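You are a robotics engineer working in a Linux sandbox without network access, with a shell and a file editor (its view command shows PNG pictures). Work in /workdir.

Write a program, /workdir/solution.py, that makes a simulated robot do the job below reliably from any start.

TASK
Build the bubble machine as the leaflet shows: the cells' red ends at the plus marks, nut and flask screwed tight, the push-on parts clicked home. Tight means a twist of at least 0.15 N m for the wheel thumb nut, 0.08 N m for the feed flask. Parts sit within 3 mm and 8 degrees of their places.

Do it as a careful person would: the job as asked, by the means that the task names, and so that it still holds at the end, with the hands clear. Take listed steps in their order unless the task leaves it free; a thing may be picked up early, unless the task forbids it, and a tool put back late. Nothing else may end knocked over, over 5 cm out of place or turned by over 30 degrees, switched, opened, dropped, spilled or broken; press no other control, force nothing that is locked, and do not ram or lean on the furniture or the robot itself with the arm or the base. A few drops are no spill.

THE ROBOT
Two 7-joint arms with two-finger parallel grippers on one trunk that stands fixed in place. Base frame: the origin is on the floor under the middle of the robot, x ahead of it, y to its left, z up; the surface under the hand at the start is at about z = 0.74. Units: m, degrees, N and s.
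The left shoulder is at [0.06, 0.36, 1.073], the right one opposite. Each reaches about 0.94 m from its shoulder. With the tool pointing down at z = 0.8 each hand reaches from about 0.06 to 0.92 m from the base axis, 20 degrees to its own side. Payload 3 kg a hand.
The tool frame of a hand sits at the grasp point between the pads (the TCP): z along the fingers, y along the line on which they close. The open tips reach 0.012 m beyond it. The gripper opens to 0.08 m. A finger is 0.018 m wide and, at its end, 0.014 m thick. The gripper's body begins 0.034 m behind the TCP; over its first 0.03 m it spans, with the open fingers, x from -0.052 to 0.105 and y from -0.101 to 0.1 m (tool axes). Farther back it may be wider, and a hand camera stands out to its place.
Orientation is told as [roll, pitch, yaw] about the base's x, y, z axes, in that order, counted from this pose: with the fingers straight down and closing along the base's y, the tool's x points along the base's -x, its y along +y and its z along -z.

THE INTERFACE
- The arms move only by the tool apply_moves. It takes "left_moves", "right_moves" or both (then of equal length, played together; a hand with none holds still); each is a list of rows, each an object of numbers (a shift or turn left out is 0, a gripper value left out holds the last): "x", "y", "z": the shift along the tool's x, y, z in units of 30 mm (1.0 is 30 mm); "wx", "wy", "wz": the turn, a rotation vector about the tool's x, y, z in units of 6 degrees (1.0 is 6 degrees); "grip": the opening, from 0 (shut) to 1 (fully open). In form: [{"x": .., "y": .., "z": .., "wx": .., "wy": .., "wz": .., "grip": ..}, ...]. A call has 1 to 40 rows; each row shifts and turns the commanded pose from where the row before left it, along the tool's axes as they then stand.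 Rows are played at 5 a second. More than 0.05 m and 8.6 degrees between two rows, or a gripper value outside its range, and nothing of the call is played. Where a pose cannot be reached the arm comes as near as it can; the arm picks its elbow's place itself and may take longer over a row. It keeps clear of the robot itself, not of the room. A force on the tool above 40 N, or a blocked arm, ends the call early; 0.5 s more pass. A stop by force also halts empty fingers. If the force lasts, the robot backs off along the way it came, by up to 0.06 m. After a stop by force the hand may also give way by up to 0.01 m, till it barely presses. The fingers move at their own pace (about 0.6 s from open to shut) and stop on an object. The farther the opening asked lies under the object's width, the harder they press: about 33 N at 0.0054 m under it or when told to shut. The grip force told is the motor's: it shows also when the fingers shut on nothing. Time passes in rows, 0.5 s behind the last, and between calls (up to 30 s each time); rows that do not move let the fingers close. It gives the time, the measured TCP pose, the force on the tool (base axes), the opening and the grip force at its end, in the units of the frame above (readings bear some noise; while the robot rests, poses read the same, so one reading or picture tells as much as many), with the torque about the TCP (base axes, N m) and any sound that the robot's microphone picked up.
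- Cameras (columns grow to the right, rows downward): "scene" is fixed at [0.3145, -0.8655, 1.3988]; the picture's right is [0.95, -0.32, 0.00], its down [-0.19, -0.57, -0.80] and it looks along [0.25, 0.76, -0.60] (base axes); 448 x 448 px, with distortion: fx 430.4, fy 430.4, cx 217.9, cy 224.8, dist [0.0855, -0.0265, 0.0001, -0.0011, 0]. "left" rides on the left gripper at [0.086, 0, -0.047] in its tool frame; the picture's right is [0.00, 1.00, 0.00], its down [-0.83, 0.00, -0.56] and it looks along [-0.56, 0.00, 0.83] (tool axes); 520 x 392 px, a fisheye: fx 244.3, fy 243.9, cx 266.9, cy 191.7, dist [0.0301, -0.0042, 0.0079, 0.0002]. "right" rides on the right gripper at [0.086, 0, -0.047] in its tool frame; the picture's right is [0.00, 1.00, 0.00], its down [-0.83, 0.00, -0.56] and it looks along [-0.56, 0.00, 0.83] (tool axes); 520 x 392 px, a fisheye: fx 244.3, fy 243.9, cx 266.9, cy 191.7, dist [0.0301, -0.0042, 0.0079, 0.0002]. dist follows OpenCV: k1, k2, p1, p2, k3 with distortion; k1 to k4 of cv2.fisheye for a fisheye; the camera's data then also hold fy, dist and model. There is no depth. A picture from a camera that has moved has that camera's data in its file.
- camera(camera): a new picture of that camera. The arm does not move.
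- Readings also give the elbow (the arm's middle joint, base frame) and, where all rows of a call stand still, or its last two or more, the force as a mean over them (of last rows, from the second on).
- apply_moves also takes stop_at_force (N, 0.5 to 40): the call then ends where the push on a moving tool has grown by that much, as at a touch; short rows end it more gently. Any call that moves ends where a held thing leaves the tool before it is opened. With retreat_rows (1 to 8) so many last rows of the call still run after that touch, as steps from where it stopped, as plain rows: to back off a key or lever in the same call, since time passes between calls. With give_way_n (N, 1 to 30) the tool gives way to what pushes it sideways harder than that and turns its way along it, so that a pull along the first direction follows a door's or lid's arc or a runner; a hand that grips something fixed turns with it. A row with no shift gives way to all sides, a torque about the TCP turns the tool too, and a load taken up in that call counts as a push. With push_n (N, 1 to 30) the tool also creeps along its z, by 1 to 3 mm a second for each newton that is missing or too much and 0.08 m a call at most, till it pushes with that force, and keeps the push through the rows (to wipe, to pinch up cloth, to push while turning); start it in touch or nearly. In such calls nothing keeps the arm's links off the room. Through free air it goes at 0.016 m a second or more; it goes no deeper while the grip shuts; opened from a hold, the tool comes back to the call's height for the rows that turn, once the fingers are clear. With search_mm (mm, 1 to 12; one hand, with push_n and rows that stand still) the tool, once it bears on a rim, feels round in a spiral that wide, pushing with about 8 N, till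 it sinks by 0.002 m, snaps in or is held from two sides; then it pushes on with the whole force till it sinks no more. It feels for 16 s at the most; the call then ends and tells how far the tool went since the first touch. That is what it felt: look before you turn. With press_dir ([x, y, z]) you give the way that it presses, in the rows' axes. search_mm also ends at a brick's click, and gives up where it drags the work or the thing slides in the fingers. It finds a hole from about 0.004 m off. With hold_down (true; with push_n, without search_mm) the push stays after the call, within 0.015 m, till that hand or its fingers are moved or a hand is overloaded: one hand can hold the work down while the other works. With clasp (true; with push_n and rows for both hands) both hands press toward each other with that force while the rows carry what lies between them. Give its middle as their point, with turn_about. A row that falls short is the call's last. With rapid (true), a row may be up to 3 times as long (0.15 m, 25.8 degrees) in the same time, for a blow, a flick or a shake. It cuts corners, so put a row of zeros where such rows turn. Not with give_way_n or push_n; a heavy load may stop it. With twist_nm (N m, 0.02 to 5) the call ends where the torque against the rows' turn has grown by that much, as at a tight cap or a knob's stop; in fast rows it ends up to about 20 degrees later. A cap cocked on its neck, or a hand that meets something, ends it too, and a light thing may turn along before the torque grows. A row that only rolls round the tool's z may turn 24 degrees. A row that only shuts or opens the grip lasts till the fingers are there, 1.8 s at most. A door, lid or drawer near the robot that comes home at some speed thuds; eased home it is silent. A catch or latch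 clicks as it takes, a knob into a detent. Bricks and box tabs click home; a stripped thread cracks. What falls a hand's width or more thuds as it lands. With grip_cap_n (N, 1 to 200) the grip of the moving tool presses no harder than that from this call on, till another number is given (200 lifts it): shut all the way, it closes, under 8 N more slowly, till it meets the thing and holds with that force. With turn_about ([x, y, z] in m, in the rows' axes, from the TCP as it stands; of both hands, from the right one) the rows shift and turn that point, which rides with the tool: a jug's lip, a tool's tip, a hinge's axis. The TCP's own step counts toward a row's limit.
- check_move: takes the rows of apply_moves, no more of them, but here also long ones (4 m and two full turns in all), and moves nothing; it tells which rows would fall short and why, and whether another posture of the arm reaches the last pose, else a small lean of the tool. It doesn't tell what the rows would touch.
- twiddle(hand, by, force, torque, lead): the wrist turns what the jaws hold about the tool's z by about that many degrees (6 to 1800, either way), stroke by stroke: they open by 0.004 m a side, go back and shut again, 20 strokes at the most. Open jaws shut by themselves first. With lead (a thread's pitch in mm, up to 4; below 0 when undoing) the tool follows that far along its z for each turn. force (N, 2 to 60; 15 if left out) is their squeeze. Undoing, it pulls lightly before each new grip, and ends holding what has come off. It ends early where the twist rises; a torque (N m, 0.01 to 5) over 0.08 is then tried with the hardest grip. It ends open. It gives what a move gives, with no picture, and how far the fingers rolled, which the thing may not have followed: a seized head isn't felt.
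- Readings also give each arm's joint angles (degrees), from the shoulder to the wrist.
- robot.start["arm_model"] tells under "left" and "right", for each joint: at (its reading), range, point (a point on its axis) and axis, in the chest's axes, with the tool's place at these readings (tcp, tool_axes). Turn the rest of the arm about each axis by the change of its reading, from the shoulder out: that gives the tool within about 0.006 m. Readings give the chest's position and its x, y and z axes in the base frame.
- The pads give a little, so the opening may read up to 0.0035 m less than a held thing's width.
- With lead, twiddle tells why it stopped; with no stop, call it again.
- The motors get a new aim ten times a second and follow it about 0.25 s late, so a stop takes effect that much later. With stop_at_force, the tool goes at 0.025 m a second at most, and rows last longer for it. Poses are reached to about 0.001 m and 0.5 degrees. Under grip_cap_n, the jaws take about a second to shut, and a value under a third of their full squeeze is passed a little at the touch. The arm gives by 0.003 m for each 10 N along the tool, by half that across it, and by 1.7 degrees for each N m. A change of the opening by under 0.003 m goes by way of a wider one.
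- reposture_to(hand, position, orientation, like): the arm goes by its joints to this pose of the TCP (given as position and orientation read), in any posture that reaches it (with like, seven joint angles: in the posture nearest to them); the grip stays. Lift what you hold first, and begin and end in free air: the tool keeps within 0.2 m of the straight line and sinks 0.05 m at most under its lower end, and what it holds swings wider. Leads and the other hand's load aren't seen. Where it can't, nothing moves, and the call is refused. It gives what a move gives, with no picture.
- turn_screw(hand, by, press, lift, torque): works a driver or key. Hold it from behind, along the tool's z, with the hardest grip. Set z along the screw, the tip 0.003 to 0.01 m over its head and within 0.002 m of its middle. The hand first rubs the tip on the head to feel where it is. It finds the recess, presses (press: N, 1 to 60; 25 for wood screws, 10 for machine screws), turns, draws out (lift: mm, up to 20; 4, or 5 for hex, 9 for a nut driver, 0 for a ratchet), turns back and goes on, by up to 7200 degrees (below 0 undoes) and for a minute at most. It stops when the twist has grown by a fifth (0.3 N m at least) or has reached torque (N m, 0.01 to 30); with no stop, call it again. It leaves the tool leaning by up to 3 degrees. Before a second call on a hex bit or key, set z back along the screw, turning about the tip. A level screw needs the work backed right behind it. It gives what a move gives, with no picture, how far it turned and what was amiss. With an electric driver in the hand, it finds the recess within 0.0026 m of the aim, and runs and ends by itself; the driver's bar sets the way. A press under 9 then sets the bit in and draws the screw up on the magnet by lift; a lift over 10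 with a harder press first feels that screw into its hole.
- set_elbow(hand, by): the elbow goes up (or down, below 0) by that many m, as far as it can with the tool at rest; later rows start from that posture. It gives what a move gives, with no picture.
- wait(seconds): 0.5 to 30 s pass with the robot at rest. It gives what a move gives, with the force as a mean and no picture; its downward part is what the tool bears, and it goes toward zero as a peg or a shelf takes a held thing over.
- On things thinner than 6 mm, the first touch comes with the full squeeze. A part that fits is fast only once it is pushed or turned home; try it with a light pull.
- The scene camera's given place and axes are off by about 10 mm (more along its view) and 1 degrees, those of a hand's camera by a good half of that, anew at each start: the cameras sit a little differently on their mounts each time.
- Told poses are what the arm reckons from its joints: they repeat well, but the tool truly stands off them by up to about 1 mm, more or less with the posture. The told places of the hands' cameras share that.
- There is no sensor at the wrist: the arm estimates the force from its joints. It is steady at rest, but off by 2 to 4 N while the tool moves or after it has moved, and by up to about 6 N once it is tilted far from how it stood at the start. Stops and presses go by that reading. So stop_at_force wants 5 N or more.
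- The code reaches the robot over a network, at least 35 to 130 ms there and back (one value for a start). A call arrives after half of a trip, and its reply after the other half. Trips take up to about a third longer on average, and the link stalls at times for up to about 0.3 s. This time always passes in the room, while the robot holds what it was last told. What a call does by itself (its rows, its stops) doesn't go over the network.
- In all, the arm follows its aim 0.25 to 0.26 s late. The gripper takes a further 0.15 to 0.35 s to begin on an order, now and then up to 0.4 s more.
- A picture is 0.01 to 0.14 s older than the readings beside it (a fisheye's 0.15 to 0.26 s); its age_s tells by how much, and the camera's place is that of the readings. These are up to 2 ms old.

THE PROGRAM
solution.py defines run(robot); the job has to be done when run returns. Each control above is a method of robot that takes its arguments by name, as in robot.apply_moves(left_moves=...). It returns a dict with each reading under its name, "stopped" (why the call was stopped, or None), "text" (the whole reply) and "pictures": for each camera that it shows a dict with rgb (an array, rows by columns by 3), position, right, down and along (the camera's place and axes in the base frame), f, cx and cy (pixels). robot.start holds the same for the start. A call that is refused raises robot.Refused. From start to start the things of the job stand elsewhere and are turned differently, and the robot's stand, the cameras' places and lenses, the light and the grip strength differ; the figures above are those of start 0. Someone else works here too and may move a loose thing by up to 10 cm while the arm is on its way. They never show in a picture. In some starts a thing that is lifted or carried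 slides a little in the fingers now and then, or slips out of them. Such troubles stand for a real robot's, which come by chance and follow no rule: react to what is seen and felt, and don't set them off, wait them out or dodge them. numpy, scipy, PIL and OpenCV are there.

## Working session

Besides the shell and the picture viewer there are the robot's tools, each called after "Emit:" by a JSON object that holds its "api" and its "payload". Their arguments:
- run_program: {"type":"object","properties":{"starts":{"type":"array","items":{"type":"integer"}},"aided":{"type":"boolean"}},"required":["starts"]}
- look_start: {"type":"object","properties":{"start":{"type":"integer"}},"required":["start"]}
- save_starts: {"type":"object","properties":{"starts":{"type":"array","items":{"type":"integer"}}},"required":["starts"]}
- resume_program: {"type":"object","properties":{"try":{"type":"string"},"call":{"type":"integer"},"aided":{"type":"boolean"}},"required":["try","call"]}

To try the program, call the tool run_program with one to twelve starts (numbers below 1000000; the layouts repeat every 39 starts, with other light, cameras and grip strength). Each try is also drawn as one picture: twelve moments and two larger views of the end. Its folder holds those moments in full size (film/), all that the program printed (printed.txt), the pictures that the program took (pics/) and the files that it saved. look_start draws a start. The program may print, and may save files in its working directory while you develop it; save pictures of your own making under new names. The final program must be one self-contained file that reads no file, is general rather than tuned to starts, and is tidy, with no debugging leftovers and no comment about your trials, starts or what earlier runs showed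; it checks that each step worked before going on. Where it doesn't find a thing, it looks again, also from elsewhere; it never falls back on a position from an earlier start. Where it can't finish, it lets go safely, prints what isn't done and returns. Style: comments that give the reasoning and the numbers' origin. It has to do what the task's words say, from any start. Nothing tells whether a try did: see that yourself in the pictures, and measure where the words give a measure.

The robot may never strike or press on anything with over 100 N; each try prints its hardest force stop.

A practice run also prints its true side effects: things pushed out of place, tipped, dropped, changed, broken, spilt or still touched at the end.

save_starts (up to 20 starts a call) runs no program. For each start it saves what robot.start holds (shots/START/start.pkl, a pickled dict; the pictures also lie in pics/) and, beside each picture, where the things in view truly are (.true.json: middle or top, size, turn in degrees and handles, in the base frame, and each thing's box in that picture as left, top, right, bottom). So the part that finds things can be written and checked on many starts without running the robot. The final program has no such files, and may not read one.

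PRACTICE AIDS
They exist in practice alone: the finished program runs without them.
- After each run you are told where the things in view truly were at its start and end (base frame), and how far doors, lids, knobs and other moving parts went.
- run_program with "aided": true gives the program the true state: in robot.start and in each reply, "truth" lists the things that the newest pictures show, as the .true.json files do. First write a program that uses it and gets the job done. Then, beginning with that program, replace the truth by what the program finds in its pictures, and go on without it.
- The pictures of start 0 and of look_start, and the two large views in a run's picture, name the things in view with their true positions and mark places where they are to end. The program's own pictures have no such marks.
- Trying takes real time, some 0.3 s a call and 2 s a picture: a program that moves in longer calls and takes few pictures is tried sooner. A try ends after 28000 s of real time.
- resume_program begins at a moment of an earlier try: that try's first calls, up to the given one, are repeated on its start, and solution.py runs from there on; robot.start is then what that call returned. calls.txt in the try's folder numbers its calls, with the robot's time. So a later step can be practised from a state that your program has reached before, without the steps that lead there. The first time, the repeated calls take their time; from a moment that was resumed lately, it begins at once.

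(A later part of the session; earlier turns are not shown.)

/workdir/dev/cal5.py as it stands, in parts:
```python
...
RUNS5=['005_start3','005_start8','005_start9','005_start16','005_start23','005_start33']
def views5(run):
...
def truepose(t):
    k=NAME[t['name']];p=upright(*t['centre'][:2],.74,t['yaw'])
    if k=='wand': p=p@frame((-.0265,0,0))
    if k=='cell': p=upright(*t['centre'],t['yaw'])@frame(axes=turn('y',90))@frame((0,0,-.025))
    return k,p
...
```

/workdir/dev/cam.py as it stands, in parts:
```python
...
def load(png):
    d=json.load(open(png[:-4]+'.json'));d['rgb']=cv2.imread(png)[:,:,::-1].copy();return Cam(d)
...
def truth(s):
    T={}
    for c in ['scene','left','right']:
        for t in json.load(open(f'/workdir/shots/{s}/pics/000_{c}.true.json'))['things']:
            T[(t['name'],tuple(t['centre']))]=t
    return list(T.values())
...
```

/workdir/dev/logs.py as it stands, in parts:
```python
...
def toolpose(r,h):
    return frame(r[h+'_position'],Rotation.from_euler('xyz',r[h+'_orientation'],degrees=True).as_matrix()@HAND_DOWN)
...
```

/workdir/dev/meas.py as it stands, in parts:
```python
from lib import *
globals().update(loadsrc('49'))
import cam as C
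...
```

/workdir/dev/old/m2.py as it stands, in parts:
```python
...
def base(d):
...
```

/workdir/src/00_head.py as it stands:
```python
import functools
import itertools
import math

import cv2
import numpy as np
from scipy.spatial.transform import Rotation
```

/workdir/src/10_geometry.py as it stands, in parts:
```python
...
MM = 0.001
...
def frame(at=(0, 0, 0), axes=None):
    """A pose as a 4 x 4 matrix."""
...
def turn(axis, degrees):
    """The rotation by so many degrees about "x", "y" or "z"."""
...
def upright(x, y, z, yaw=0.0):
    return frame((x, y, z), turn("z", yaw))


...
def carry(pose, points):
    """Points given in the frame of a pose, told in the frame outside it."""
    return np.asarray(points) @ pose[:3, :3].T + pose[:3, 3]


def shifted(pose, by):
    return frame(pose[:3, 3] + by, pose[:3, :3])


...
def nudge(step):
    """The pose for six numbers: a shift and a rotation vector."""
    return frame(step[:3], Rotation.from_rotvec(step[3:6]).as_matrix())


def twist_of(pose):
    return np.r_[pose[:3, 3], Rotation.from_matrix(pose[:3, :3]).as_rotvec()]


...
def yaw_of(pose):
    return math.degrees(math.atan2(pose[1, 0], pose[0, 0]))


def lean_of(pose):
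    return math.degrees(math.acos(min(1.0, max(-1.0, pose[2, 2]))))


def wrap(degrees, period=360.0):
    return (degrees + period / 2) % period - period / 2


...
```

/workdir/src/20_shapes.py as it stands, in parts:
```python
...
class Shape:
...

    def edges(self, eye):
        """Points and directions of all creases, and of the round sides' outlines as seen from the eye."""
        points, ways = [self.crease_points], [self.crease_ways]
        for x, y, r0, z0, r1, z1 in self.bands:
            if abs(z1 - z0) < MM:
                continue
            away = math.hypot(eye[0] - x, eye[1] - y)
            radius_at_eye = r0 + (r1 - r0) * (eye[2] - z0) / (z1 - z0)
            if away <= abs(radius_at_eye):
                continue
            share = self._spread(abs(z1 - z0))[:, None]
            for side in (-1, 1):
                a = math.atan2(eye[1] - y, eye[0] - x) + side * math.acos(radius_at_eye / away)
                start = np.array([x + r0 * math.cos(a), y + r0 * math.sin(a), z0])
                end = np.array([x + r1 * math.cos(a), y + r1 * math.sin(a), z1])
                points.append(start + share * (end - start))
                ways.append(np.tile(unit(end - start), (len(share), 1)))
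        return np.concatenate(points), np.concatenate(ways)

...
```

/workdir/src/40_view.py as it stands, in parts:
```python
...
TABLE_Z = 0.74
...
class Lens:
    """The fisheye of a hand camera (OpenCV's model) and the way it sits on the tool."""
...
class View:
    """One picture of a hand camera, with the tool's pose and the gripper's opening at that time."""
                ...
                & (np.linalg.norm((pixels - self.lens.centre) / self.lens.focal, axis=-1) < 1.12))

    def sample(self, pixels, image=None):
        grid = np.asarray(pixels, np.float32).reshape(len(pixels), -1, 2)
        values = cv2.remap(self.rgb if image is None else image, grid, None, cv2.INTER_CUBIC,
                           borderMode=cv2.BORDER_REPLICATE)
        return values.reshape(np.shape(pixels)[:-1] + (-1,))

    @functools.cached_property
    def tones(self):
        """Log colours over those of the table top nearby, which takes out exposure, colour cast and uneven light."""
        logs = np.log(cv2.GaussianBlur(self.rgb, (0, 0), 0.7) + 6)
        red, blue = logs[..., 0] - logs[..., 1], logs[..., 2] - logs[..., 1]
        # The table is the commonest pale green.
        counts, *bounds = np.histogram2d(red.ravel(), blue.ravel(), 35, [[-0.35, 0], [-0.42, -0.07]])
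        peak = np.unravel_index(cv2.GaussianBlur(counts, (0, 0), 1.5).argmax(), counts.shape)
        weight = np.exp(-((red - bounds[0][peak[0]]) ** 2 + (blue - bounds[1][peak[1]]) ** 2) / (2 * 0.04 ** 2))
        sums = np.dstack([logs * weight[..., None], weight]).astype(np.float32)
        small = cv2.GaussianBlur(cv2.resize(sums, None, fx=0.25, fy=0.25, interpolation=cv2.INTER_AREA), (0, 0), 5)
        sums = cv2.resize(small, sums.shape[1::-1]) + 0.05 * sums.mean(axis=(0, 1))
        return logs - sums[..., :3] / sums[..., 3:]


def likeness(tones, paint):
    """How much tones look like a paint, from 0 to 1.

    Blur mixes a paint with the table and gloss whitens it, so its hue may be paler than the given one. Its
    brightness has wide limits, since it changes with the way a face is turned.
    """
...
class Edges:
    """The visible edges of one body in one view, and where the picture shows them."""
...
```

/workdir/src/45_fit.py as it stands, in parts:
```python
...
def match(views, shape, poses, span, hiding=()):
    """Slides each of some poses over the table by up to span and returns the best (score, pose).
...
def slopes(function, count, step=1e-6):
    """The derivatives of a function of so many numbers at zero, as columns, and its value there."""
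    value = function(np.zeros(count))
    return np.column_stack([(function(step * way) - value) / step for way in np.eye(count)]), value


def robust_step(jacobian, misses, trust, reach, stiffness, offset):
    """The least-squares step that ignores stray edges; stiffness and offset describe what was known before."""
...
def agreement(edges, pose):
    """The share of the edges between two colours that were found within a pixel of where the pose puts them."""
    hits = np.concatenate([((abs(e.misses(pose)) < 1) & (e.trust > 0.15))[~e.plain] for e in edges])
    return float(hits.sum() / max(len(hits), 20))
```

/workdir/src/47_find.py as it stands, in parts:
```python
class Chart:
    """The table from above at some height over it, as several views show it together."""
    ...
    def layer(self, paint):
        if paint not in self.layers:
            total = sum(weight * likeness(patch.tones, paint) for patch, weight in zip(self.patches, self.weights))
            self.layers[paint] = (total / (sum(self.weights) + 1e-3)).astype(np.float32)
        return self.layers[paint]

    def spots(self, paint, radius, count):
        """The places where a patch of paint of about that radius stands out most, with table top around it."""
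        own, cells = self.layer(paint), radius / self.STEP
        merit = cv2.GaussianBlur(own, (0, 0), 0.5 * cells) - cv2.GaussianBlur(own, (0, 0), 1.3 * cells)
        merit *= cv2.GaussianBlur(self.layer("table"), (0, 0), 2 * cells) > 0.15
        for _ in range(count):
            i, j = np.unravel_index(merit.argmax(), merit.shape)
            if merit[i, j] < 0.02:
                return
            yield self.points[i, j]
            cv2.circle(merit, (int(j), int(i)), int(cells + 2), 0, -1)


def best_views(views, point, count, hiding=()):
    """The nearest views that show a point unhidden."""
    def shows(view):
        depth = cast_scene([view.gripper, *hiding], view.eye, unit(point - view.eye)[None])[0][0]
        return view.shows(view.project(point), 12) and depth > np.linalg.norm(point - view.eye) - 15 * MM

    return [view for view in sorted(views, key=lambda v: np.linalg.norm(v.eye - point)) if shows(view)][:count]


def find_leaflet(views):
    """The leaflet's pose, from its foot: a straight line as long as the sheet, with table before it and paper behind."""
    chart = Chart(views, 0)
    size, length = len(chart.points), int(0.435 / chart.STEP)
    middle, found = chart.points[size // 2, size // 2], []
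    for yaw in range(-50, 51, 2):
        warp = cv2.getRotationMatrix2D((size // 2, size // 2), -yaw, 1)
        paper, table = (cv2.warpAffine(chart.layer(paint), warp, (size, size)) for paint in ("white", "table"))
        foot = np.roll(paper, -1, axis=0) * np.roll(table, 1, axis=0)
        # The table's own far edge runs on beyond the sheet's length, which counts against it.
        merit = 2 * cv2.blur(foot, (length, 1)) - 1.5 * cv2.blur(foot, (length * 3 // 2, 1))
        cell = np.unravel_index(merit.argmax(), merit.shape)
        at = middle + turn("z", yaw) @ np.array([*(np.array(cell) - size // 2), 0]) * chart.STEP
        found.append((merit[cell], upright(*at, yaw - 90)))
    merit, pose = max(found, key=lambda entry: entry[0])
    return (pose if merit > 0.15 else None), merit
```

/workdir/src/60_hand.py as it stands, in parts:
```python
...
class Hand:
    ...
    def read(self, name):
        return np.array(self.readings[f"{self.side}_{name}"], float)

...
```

View /workdir/v/a.png

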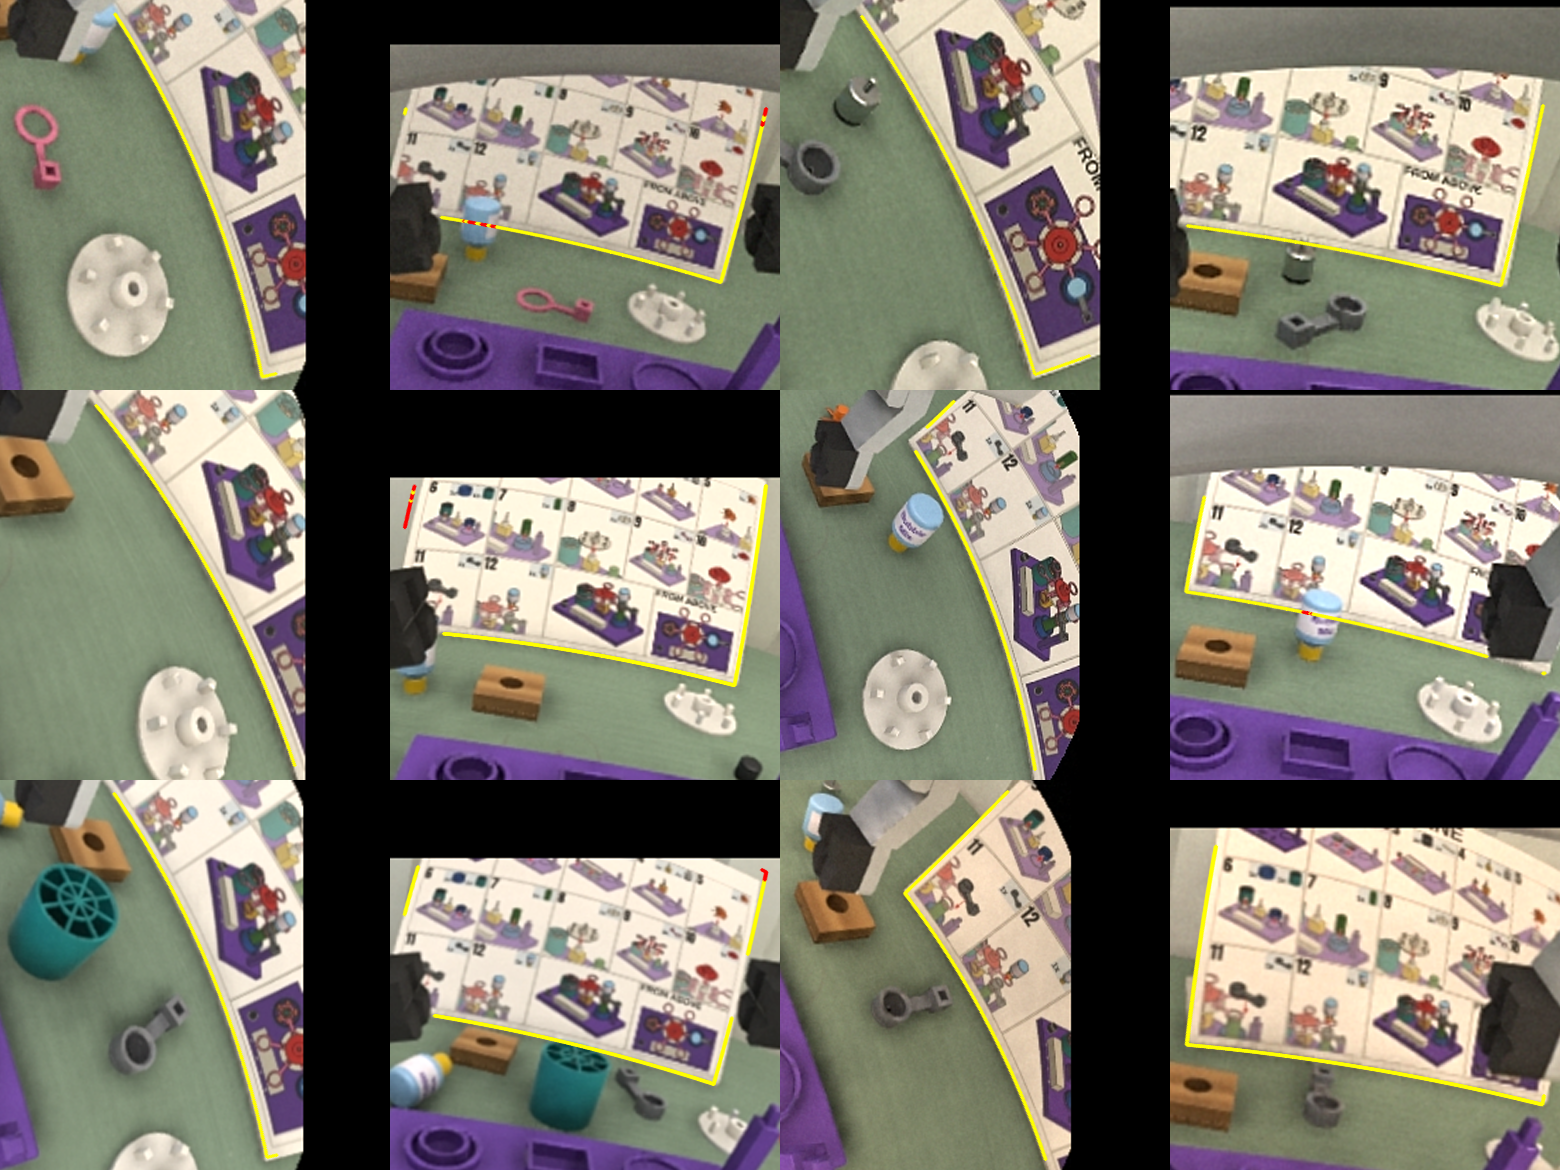

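```bash
cd /workdir && python - <<'EOF'
p='src/47_find.py';s=open(p).read()
a=s.index('def find_leaflet')
s=s[:a]+'''def find_leaflet(views, base):
    """The leaflet's pose, from its foot: a line as long as the sheet, with table before it and paper behind it.

    Only a line within 0.42 m of the base counts: farther off the sheet is in nobody's way, and the table ends there.
    """
    chart = Chart(views, 0, middle=base[:2, 3], reach=0.55)
    size, length = len(chart.points), int(0.435 / chart.STEP)
    near = np.linalg.norm(chart.points[..., :2] - base[:2, 3], axis=-1) < 0.42
    found = []
    for yaw in range(-40, 41, 2):
        warp = cv2.getRotationMatrix2D((size // 2, size // 2), -yaw, 1)
        paper, table = (cv2.warpAffine(chart.layer(paint), warp, (size, size)) for paint in ("white", "table"))
        foot = np.roll(paper, -1, axis=0) * np.roll(table, 1, axis=0)
        merit = near * (2 * cv2.blur(foot, (length, 1)) - 1.5 * cv2.blur(foot, (length * 3 // 2, 1)))
        cell = np.unravel_index(merit.argmax(), merit.shape)
        at = chart.points[size // 2, size // 2] + turn("z", yaw) @ [*(np.array(cell) - size // 2), 0] * chart.STEP
        found.append((merit[cell], upright(*at, yaw - 90)))
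    merit, pose = max(found, key=lambda entry: entry[0])
    return pose if merit > 0.2 else None


def find_base(views):
    """The base's rough pose: the plate's outline gives its place, and the post tells its two ends apart."""
    shape, found = SHAPES["base"], []
    for spot in Chart(views, DECK * MM).spots("purple", 0.09, 2):
        near = best_views(views, spot, 2)
        if near:
            score, pose = match(near, shape, [upright(*spot[:2], TABLE_Z, yaw) for yaw in range(0, 180, 6)], 0.05)
            ends = [pose @ upright(0, 0, 0, end + yaw) for end in (0, 180) for yaw in (-4, -2, 0, 2, 4)]
            found.append(match(near, shape, ends, 0.015))
    score, pose = max(found, key=lambda entry: entry[0], default=(0, None))
    return pose if score > 0.5 else None


def calibrate(views, pose):
    """Finds how a camera truly sits on its hand, from views of the base from several sides. Returns the base's pose.

    The told mount may be off by 15 mm and a degree, which would make the views disagree about where the base is.
    """
    shape, lens = SHAPES["base"], views[0].lens
    stiffness = 1 / np.array([0.02, 0.02, 0.0003, 0.2, 0.01, 0.01, 0.01, 0.015, 0.015, 0.015])

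    def moved(step):
        return pose @ nudge(np.r_[step[:3], 0, 0, step[3]])

    def misses(step):
        return np.concatenate([edge.misses(moved(step), edge.view.pose @ nudge(step[4:])) for edge in edges])

    for turn_number, reach in enumerate((16, 12, 8, 5, 3, 2, 2, 2)):
        if turn_number % 3 == 0:
            edges = [Edges(view, shape, pose) for view in views]
        for edge in edges:
            edge.search(pose, reach)
        offset = np.r_[0, 0, pose[2, 3] - TABLE_Z, 0, twist_of(lens.error)]
        # The views' own places are off by a quarter of a mm, so their many edges count as a tenth as many.
        step = robust_step(*slopes(misses, 10), 0.1 * np.concatenate([edge.trust for edge in edges]), reach,
                           stiffness, offset)
        pose, lens.error = moved(step), lens.error @ nudge(step[4:])
    return pose, agreement(edges, pose)
'''
open(p,'w').write(s)

p='src/20_shapes.py';s=open(p).read()
s=s.replace('''    def edges(self, eye):''','''    @functools.cached_property
    def skin(self):
        """Points all over the surface, close enough that no finger fits between them."""
        step = max(5 * MM, self.radius / 22)

        def line(low, high):
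            return np.linspace(low, high, math.ceil(abs(high - low) / step) + 1)

        points = []
        for box in self.boxes:
            grid = np.stack(np.meshgrid(*(line(-half, half) for half in box["half"])), axis=-1).reshape(-1, 3)
            points.append(box["middle"] + grid[(abs(grid) == box["half"]).any(axis=1)] @ box["axes"].T)
        for x, y, r0, z0, r1, z1 in self.bands:
            for share in line(0, math.hypot(r1 - r0, z1 - z0))[:-1] / math.hypot(r1 - r0, z1 - z0):
                radius = r0 + share * (r1 - r0)
                a = np.linspace(0, 2 * np.pi, 4 * math.ceil(radius / (2.5 * MM)) + 2)[:-1]
                points.append(np.c_[x + radius * np.cos(a), y + radius * np.sin(a), np.full(len(a), z0 + share * (z1 - z0))])
        return np.concatenate(points)

    def edges(self, eye):''')
open(p,'w').write(s)
EOF
cat > src/37_kinds.py <<'EOF'
@dataclasses.dataclass(frozen=True)
class Kind:
    """What the robot knows of one sort of part. Lengths are in mm, in the part's frame."""

    name: str
    paint: str                  # the paint to look for first
    repeat: float               # it looks and fits the same after this turn about its z; 0 for a round part
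    rests: tuple                # the ways it may lie, as turns from upright; it is mounted the first way
    grip: tuple = (0, 0, 0)     # where the TCP goes to mount it
    width: float = 0.0          # what the fingers then close on
    across: tuple = ()          # the yaws of the tool that suit the grip; none for a round hold
    squeeze: float = 30.0       # N
    depth: float = 0.0          # how far it slides home from where it first meets its socket


UPRIGHT, ON_SIDE, ON_FLANK, UPSIDE_DOWN = ("y", 0), ("y", 90), ("x", 90), ("y", 180)
# The fingertips reach 12 mm beyond the TCP, so each grip is high enough for them to clear what lies below.
KINDS = {
    "cell": Kind("battery cell", "green", 0, (ON_SIDE, UPRIGHT), (-6.5, 0, 24.3), 14, depth=12),
    "knob": Kind("speed knob", "black", 0, (UPRIGHT, ON_SIDE), (0, 0, 15), 22, depth=11.6),
    "cover": Kind("battery cover", "white", 180, (UPRIGHT, ON_FLANK), (0, 0, 16), 31.6, (0, 180), depth=14),
    "gearbox": Kind("wheel gearbox", "yellow", 180, (UPRIGHT, ON_SIDE, ON_FLANK), (0, 0, 59), 18, depth=12),
    "motor": Kind("fan motor", "steel", 0, (UPRIGHT, ON_SIDE), (0, 0, 26), 24, depth=12),
    "fan": Kind("fan", "orange", 72, (UPRIGHT, ("y", 122)), (0, 0, 25.5), 15.8, depth=13),
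    "dish": Kind("drip dish", "blue", 0, (UPRIGHT, UPSIDE_DOWN, ON_SIDE), (0, 0, 24), 52, depth=5.5),
    "duct": Kind("air duct", "teal", 0, (UPRIGHT, ON_SIDE), (0, 0, 50), 56.6, depth=8),
    "wick": Kind("foam wick", "olive", 0, (UPRIGHT, ON_SIDE), (0, 0, 48), 26, squeeze=6, depth=10.5),
    "hub": Kind("wheel hub", "white", 60, (UPRIGHT, UPSIDE_DOWN), (0, 0, 19), 21.6, (0, 60, 120, 180, 240, 300),
                depth=34),
    "wand": Kind("bubble wand", "pink", 360, (UPRIGHT, ("y", 169), ("x", 50), ("x", -50)), (3, 0, 14), 13.8, (0, 180),
                 depth=12),
    "nut": Kind("wheel thumb nut", "red", 0, (UPRIGHT, UPSIDE_DOWN, ("y", 138)), (0, 0, 17.5), 27, depth=16),
    "arm": Kind("feed arm", "grey", 360, (UPRIGHT, UPSIDE_DOWN, ON_FLANK, ("x", -90)), (0, 0, 14), 17.8, (0, 180),
                depth=13),
    "flask": Kind("feed flask", "sky", 0, (UPRIGHT, ON_SIDE, UPSIDE_DOWN), (0, 0, 50), 34, depth=12),
    "stand": Kind("flask stand", "wood", 90, (UPRIGHT,)),
    "rack": Kind("cell rack", "wood", 180, (UPRIGHT,)),
}


def resting(kind, way, x, y, yaw):
    """The pose of a thing that lies on the table in one of its ways, with its middle over x, y."""
    shape, tipped = SHAPES[kind], frame(axes=turn(*way))
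    middle, lowest = carry(tipped, shape.middle), carry(tipped, shape.crease_points)[:, 2].min()
    return upright(x, y, TABLE_Z, yaw) @ shifted(tipped, -np.array([middle[0], middle[1], lowest]))


def resting_poses(kind, ways, x, y):
    """All the poses that it may have there, 12 degrees apart."""
    return [resting(kind, way, x, y, yaw) for way in ways
            for yaw in range(0, int(KINDS[kind].repeat or 1) if way in (UPRIGHT, UPSIDE_DOWN) else 360, 12)]
EOF
sed -i '1i import dataclasses' src/00_head.py
cat > src/50_bench.py <<'EOF'
# ---------------------------------------------------------------- what lies on the table

# In the order in which they are looked for: plain white, grey and black things are told apart by what is left over.
KIT = ["hub", "cover", "rack", "stand", "duct", "dish", "nut", "gearbox", "wick", "flask", "fan", *["wand"] * 6,
       "cell", "cell", "arm", "knob", "motor"]
SURE = 0.55                 # the least merit of a find: true ones reach 0.7 to 0.9, look-alikes about 0.4


class Thing:
    def __init__(self, kind):
        self.kind, self.shape = kind, SHAPES[kind]
        self.pose = None        # in the room; None while it is held or not found
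        self.seat = None        # on the base, once it is mounted

    @property
    def middle(self):
        return carry(self.pose, self.shape.middle)


class Bench:
    """The things on the table and where they were last seen."""

    def __init__(self):
        self.base, self.leaflet = Thing("base"), Thing("leaflet")
        self.parts = [Thing(kind) for kind in KIT]
        self.bare = np.zeros((0, 3))        # points that were seen to be table top

    def things(self, without=()):
        return [t for t in (self.base, self.leaflet, *self.parts) if t.pose is not None and t not in without]

    def bodies(self, without=()):
        return [(thing.shape, thing.pose) for thing in self.things(without)]

    def cloud(self, without=()):
        return np.concatenate([np.zeros((0, 3)), *(carry(pose, shape.skin) for shape, pose in self.bodies(without))])

    def move_base(self, pose):
        self.base.pose = pose
        for part in self.parts:
            if part.seat is not None:
                part.pose = pose @ part.seat

    def measure(self, thing, views, poses, span):
        """The best (merit, pose) for a loose thing near some poses; the merit joins its outline and its edges."""
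        others = self.bodies([thing])
        score, pose = match(views, thing.shape, poses, span, others)
        if score < 0.25:
            return 0.0, pose
        pose, agreed = fit(views, thing.shape, pose, FLAT, others)
        if len(views) > 1 and (lean_of(pose) > 1 or thing.kind == "flask"):
            # It may lie on the rack, lean on its edge or stand in the stand, which takes two views to tell.
            pose, agreed = fit(views, thing.shape, pose, ALL_SIX, others, (5, 3, 2, 2, 2), doubt=(0.01, 0.2))
        return math.sqrt(score * agreed), pose

    def search(self, things, views, any_way=False):
        """Looks all over the views for things whose place isn't known, one after the other."""
        charts = {}
        for thing in things:
            kind = KINDS[thing.kind]
            height = 20 * MM if thing.shape.high[2] > 24.5 * MM and thing.kind != "cell" else 5 * MM
            if height not in charts:
                charts[height] = Chart(views, height, [(t.shape, t.pose) for t in (self.base, self.leaflet)
                                                       if t.pose is not None])
            taken = [t.middle for t in self.things() if t in self.parts and KINDS[t.kind].paint == kind.paint]
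            best = (SURE, None)
            spots = charts[height].spots(kind.paint, min(thing.shape.radius, 0.035), taken)
            for spot, ways in itertools.product(itertools.islice(spots, 5), (kind.rests[:1], kind.rests[1:])):
                near = best_views(views, spot, 3, self.bodies())
                if near and ways and (any_way or ways[0] == kind.rests[0]):
                    found = self.measure(thing, near, resting_poses(thing.kind, ways, *spot[:2]), 0.022)
                    best = max(best, found, key=lambda entry: entry[0])
                if best[0] > 0.75:
                    break
            thing.merit, thing.pose = best
EOF
python - <<'EOF'
p='/workdir/src/47_find.py';s=open(p).read()
a=s.index('    def spots');b=s.index('def best_views')
s=s[:a]+'''    def spots(self, paint, radius, taken=()):
        """The places where a patch of paint of about that radius stands out from the table top, clearest first."""
        own, cells = self.layer(paint), radius / self.STEP
        merit = cv2.GaussianBlur(own, (0, 0), 0.4 * cells) - cv2.GaussianBlur(own, (0, 0), 1.2 * cells)
        merit *= cv2.GaussianBlur(self.layer("table"), (0, 0), 2 * cells) > 0.15
        for point in taken:
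            merit[np.linalg.norm(self.points[..., :2] - point[:2], axis=-1) < 0.8 * radius] = 0
        while merit.max() > 0.02:
            i, j = np.unravel_index(merit.argmax(), merit.shape)
            yield self.points[i, j]
            cv2.circle(merit, (int(j), int(i)), int(cells + 1), 0, -1)


'''+s[b:]
s=s.replace('''for spot in Chart(views, DECK * MM).spots("purple", 0.09, 2):''','''for spot in itertools.islice(Chart(views, DECK * MM).spots("purple", 0.11), 2):''')
open(p,'w').write(s)
EOF
sed -i "s/loadsrc('49')/loadsrc('99')/" dev/meas.py
cd dev && cat > a8.py <<'EOF'
from cal5 import *
import time
if 'b' in sys.argv[1]:
  for s in range(39):
    st=pickle.load(open(f'../shots/{s}/start.pkl','rb'));V=[View(st['pictures'][h],Lens(st['pictures'][h]),toolpose(st,h),.08) for h in('left','right')]
    b=[t for t in C.truth(s) if t['name']=='machine base'][0];t0=time.time();B=find_base(V)
    if B is None: print(s,'none');continue
    p=find_leaflet(V,B)
    print(s,((B[:2,3]-b['centre'][:2])*1e3).round(),round(wrap(yaw_of(B)-b['yaw'])),None if p is None else ((p[:2,3]-b['centre'][:2]).round(2),round(yaw_of(p)+90)),'%.1f'%(time.time()-t0),end=' | ' if s%2==0 else '\n')
if 's' in sys.argv[1]:
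  for run in RUNS5:
    V,B=views5(run);t0=time.time();W=Bench();W.base.pose=B;W.leaflet.pose=find_leaflet(V,B)
    W.search(W.parts,V);W.search([p for p in W.parts if p.pose is None],V,True);T=[truepose(t) for t in C.truth(int(run.split('start')[1]))];o=[]
    for p in W.parts:
        e=[np.linalg.norm(carry(q,p.shape.middle)-p.middle)*1e3 for k,q in T if k==p.kind and p.pose is not None]
        o.append(f"{p.kind} {p.merit:.2f}"+(f"({min(e):.1f})" if e else '' if p.pose is not None else '(NONE)'))
    print(run,'%.0fs'%(time.time()-t0),', '.join(o))
EOF
python a8.py b > /tmp/b.txt & python a8.py s; wait; cat /tmp/b.txt
```

```text
005_start3 19s hub 0.90(0.3), cover 0.87(661.9), rack 0.84, stand 0.95, duct 0.87, dish 0.76(1.1), nut 0.89, gearbox 0.77(2.0), wick 0.91(0.6), flask 0.74, fan 0.79, wand 0.89(0.2), wand 0.89(0.6), wand 0.91(0.7), wand 0.90(0.6), wand 0.81(0.7), wand 0.81(0.8), cell 0.82(0.9), cell 0.81(0.4), arm 0.81, knob 0.80(0.2), motor 0.55(NONE)
005_start8 24s hub 0.85(1.4), cover 0.87(1.1), rack 0.89, stand 0.90, duct 0.79, dish 0.68(2.5), nut 0.95, gearbox 0.60(1.7), wick 0.93(1.0), flask 0.77, fan 0.85, wand 0.90(1.4), wand 0.76(2.5), wand 0.76(2.5), wand 0.76(2.5), wand 0.76(2.5), wand 0.76(2.5), cell 0.84(2.6), cell 0.85(2.4), arm 0.74, knob 0.73(1.0), motor 0.55(NONE)
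005_start9 21s hub 0.85(1.3), cover 0.69(20.7), rack 0.88, stand 0.89, duct 0.82, dish 0.77(1.4), nut 0.93, gearbox 0.77(4.0), wick 0.85(1.2), flask 0.69, fan 0.72, wand 0.86(1.7), wand 0.89(1.1), wand 0.91(1.3), wand 0.94(1.2), wand 0.88(1.1), wand 0.88(1.1), cell 0.86(2.0), cell 0.83(1.8), arm 0.76, knob 0.79(0.4), motor 0.55(NONE)
005_start16 19s hub 0.88(0.7), cover 0.91(0.3), rack 0.96, stand 0.94, duct 0.88, dish 0.78(1.1), nut 0.92, gearbox 0.66(0.8), wick 0.88(1.3), flask 0.87, fan 0.86, wand 0.89(0.3), wand 0.87(0.3), wand 0.88(0.3), wand 0.76(0.3), wand 0.76(0.4), wand 0.76(0.4), cell 0.82(3.4), cell 0.83(1.3), arm 0.80, knob 0.82(0.6), motor 0.55(NONE)
005_start23 24s hub 0.85(0.7), cover 0.89(0.6), rack 0.96, stand 0.89, duct 0.79, dish 0.71(1.2), nut 0.89, gearbox 0.59(2.2), wick 0.87(1.7), flask 0.78, fan 0.82, wand 0.83(1.4), wand 0.81(1.5), wand 0.81(1.5), wand 0.81(1.5), wand 0.81(1.5), wand 0.81(1.5), cell 0.87(0.7), cell 0.83(1.0), arm 0.79, knob 0.82(0.7), motor 0.55(NONE)
005_start33 24s hub 0.85(1.1), cover 0.73(14.0), rack 0.94, stand 0.93, duct 0.88, dish 0.79(0.9), nut 0.93, gearbox 0.64(1.2), wick 0.95(1.4), flask 0.75, fan 0.76, wand 0.90(2.1), wand 0.88(2.3), wand 0.88(2.2), wand 0.88(2.5), wand 0.88(2.4), wand 0.88(2.4), cell 0.82(0.4), cell 0.84(1.3), arm 0.78, knob 0.73(0.3), motor 0.55(NONE)
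0 [0. 4.] 1 (array([ 0.25, -0.1 ]), -4) 1.3 | 1 [11.  3.] 178 (array([ 0.27, -0.06]), -2) 0.9
2 [ -9. -14.] -1 (array([ 0.27, -0.06]), 2) 1.4 | 3 [-2. -5.] 0 (array([0.28, 0.01]), -2) 1.1
4 [-8.  7.] -179 (array([ 0.27, -0.04]), 2) 1.1 | 5 [-6. -0.] 176 (array([0.26, 0.09]), 4) 1.3
6 [  2. -10.] 179 (array([ 0.27, -0.07]), 6) 1.3 | 7 [ 3. -9.] 0 (array([0.21, 0.1 ]), -2) 1.3
8 [-4. -6.] -1 (array([0.26, 0.04]), 2) 1.5 | 9 [-6. -0.] 1 (array([0.3 , 0.02]), 6) 1.3
10 [-4. -1.] 2 (array([ 0.26, -0.01]), -4) 1.2 | 11 [-1. -1.] 2 (array([0.23, 0.17]), -2) 1.4
12 [-12.   4.] -1 (array([0.26, 0.02]), 8) 1.4 | 13 [-5. 19.] 0 (array([-0.15,  0.08]), 2) 1.3
14 [ 1. -8.] 1 (array([0.26, 0.13]), 0) 1.4 | 15 [-5.  0.] -180 (array([ 0.27, -0.05]), 10) 1.8
16 [ 5. -5.] -2 (array([ 0.27, -0.06]), -2) 1.7 | 17 [ 1. -4.] 0 (array([0.25, 0.  ]), -2) 1.7
18 [-7. -5.] -1 (array([0.2 , 0.11]), 2) 1.7 | 19 [-0.  1.] 0 (array([-0.18, -0.07]), 0) 1.7
20 [-3.  1.] 0 (array([ 0.27, -0.09]), 4) 1.0 | 21 [-6. -1.] -180 (array([0.27, 0.01]), -6) 1.4
22 [ 7. -2.] 0 (array([0.28, 0.01]), -6) 1.7 | 23 [ 6. -4.] 0 (array([0.29, 0.  ]), -2) 1.3
24 [-8.  6.] 0 (array([0.27, 0.07]), 4) 1.3 | 25 [1. 5.] -1 (array([ 0.29, -0.07]), 6) 1.3
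26 [-4.  3.] 1 (array([0.23, 0.01]), 4) 2.0 | 27 [-0. -5.] -1 (array([0.28, 0.02]), -2) 1.8
28 [5. 5.] 1 (array([0.27, 0.06]), -6) 1.7 | 29 [-3.  3.] 1 (array([ 0.25, -0.06]), 4) 1.3
30 [0. 1.] 0 (array([0.29, 0.03]), 6) 1.3 | 31 [-5.  2.] 1 (array([ 0.32, -0.  ]), -4) 1.2
32 [ 2. -5.] 1 (array([0.26, 0.06]), -6) 1.3 | 33 [0. 2.] 1 (array([ 0.27, -0.12]), 10) 1.3
34 [  0. -10.] 0 (array([ 0.26, -0.03]), 6) 1.3 | 35 [0. 7.] -2 (array([ 0.27, -0.01]), -6) 1.7
36 [  1. -14.] -179 (array([0.26, 0.06]), -8) 1.4 | 37 [-3.  3.] 1 (array([ 0.25, -0.  ]), 8) 1.6
38 [ 3. -9.] 0 (array([ 0.3 , -0.05]), -8) 1.6 | 
```

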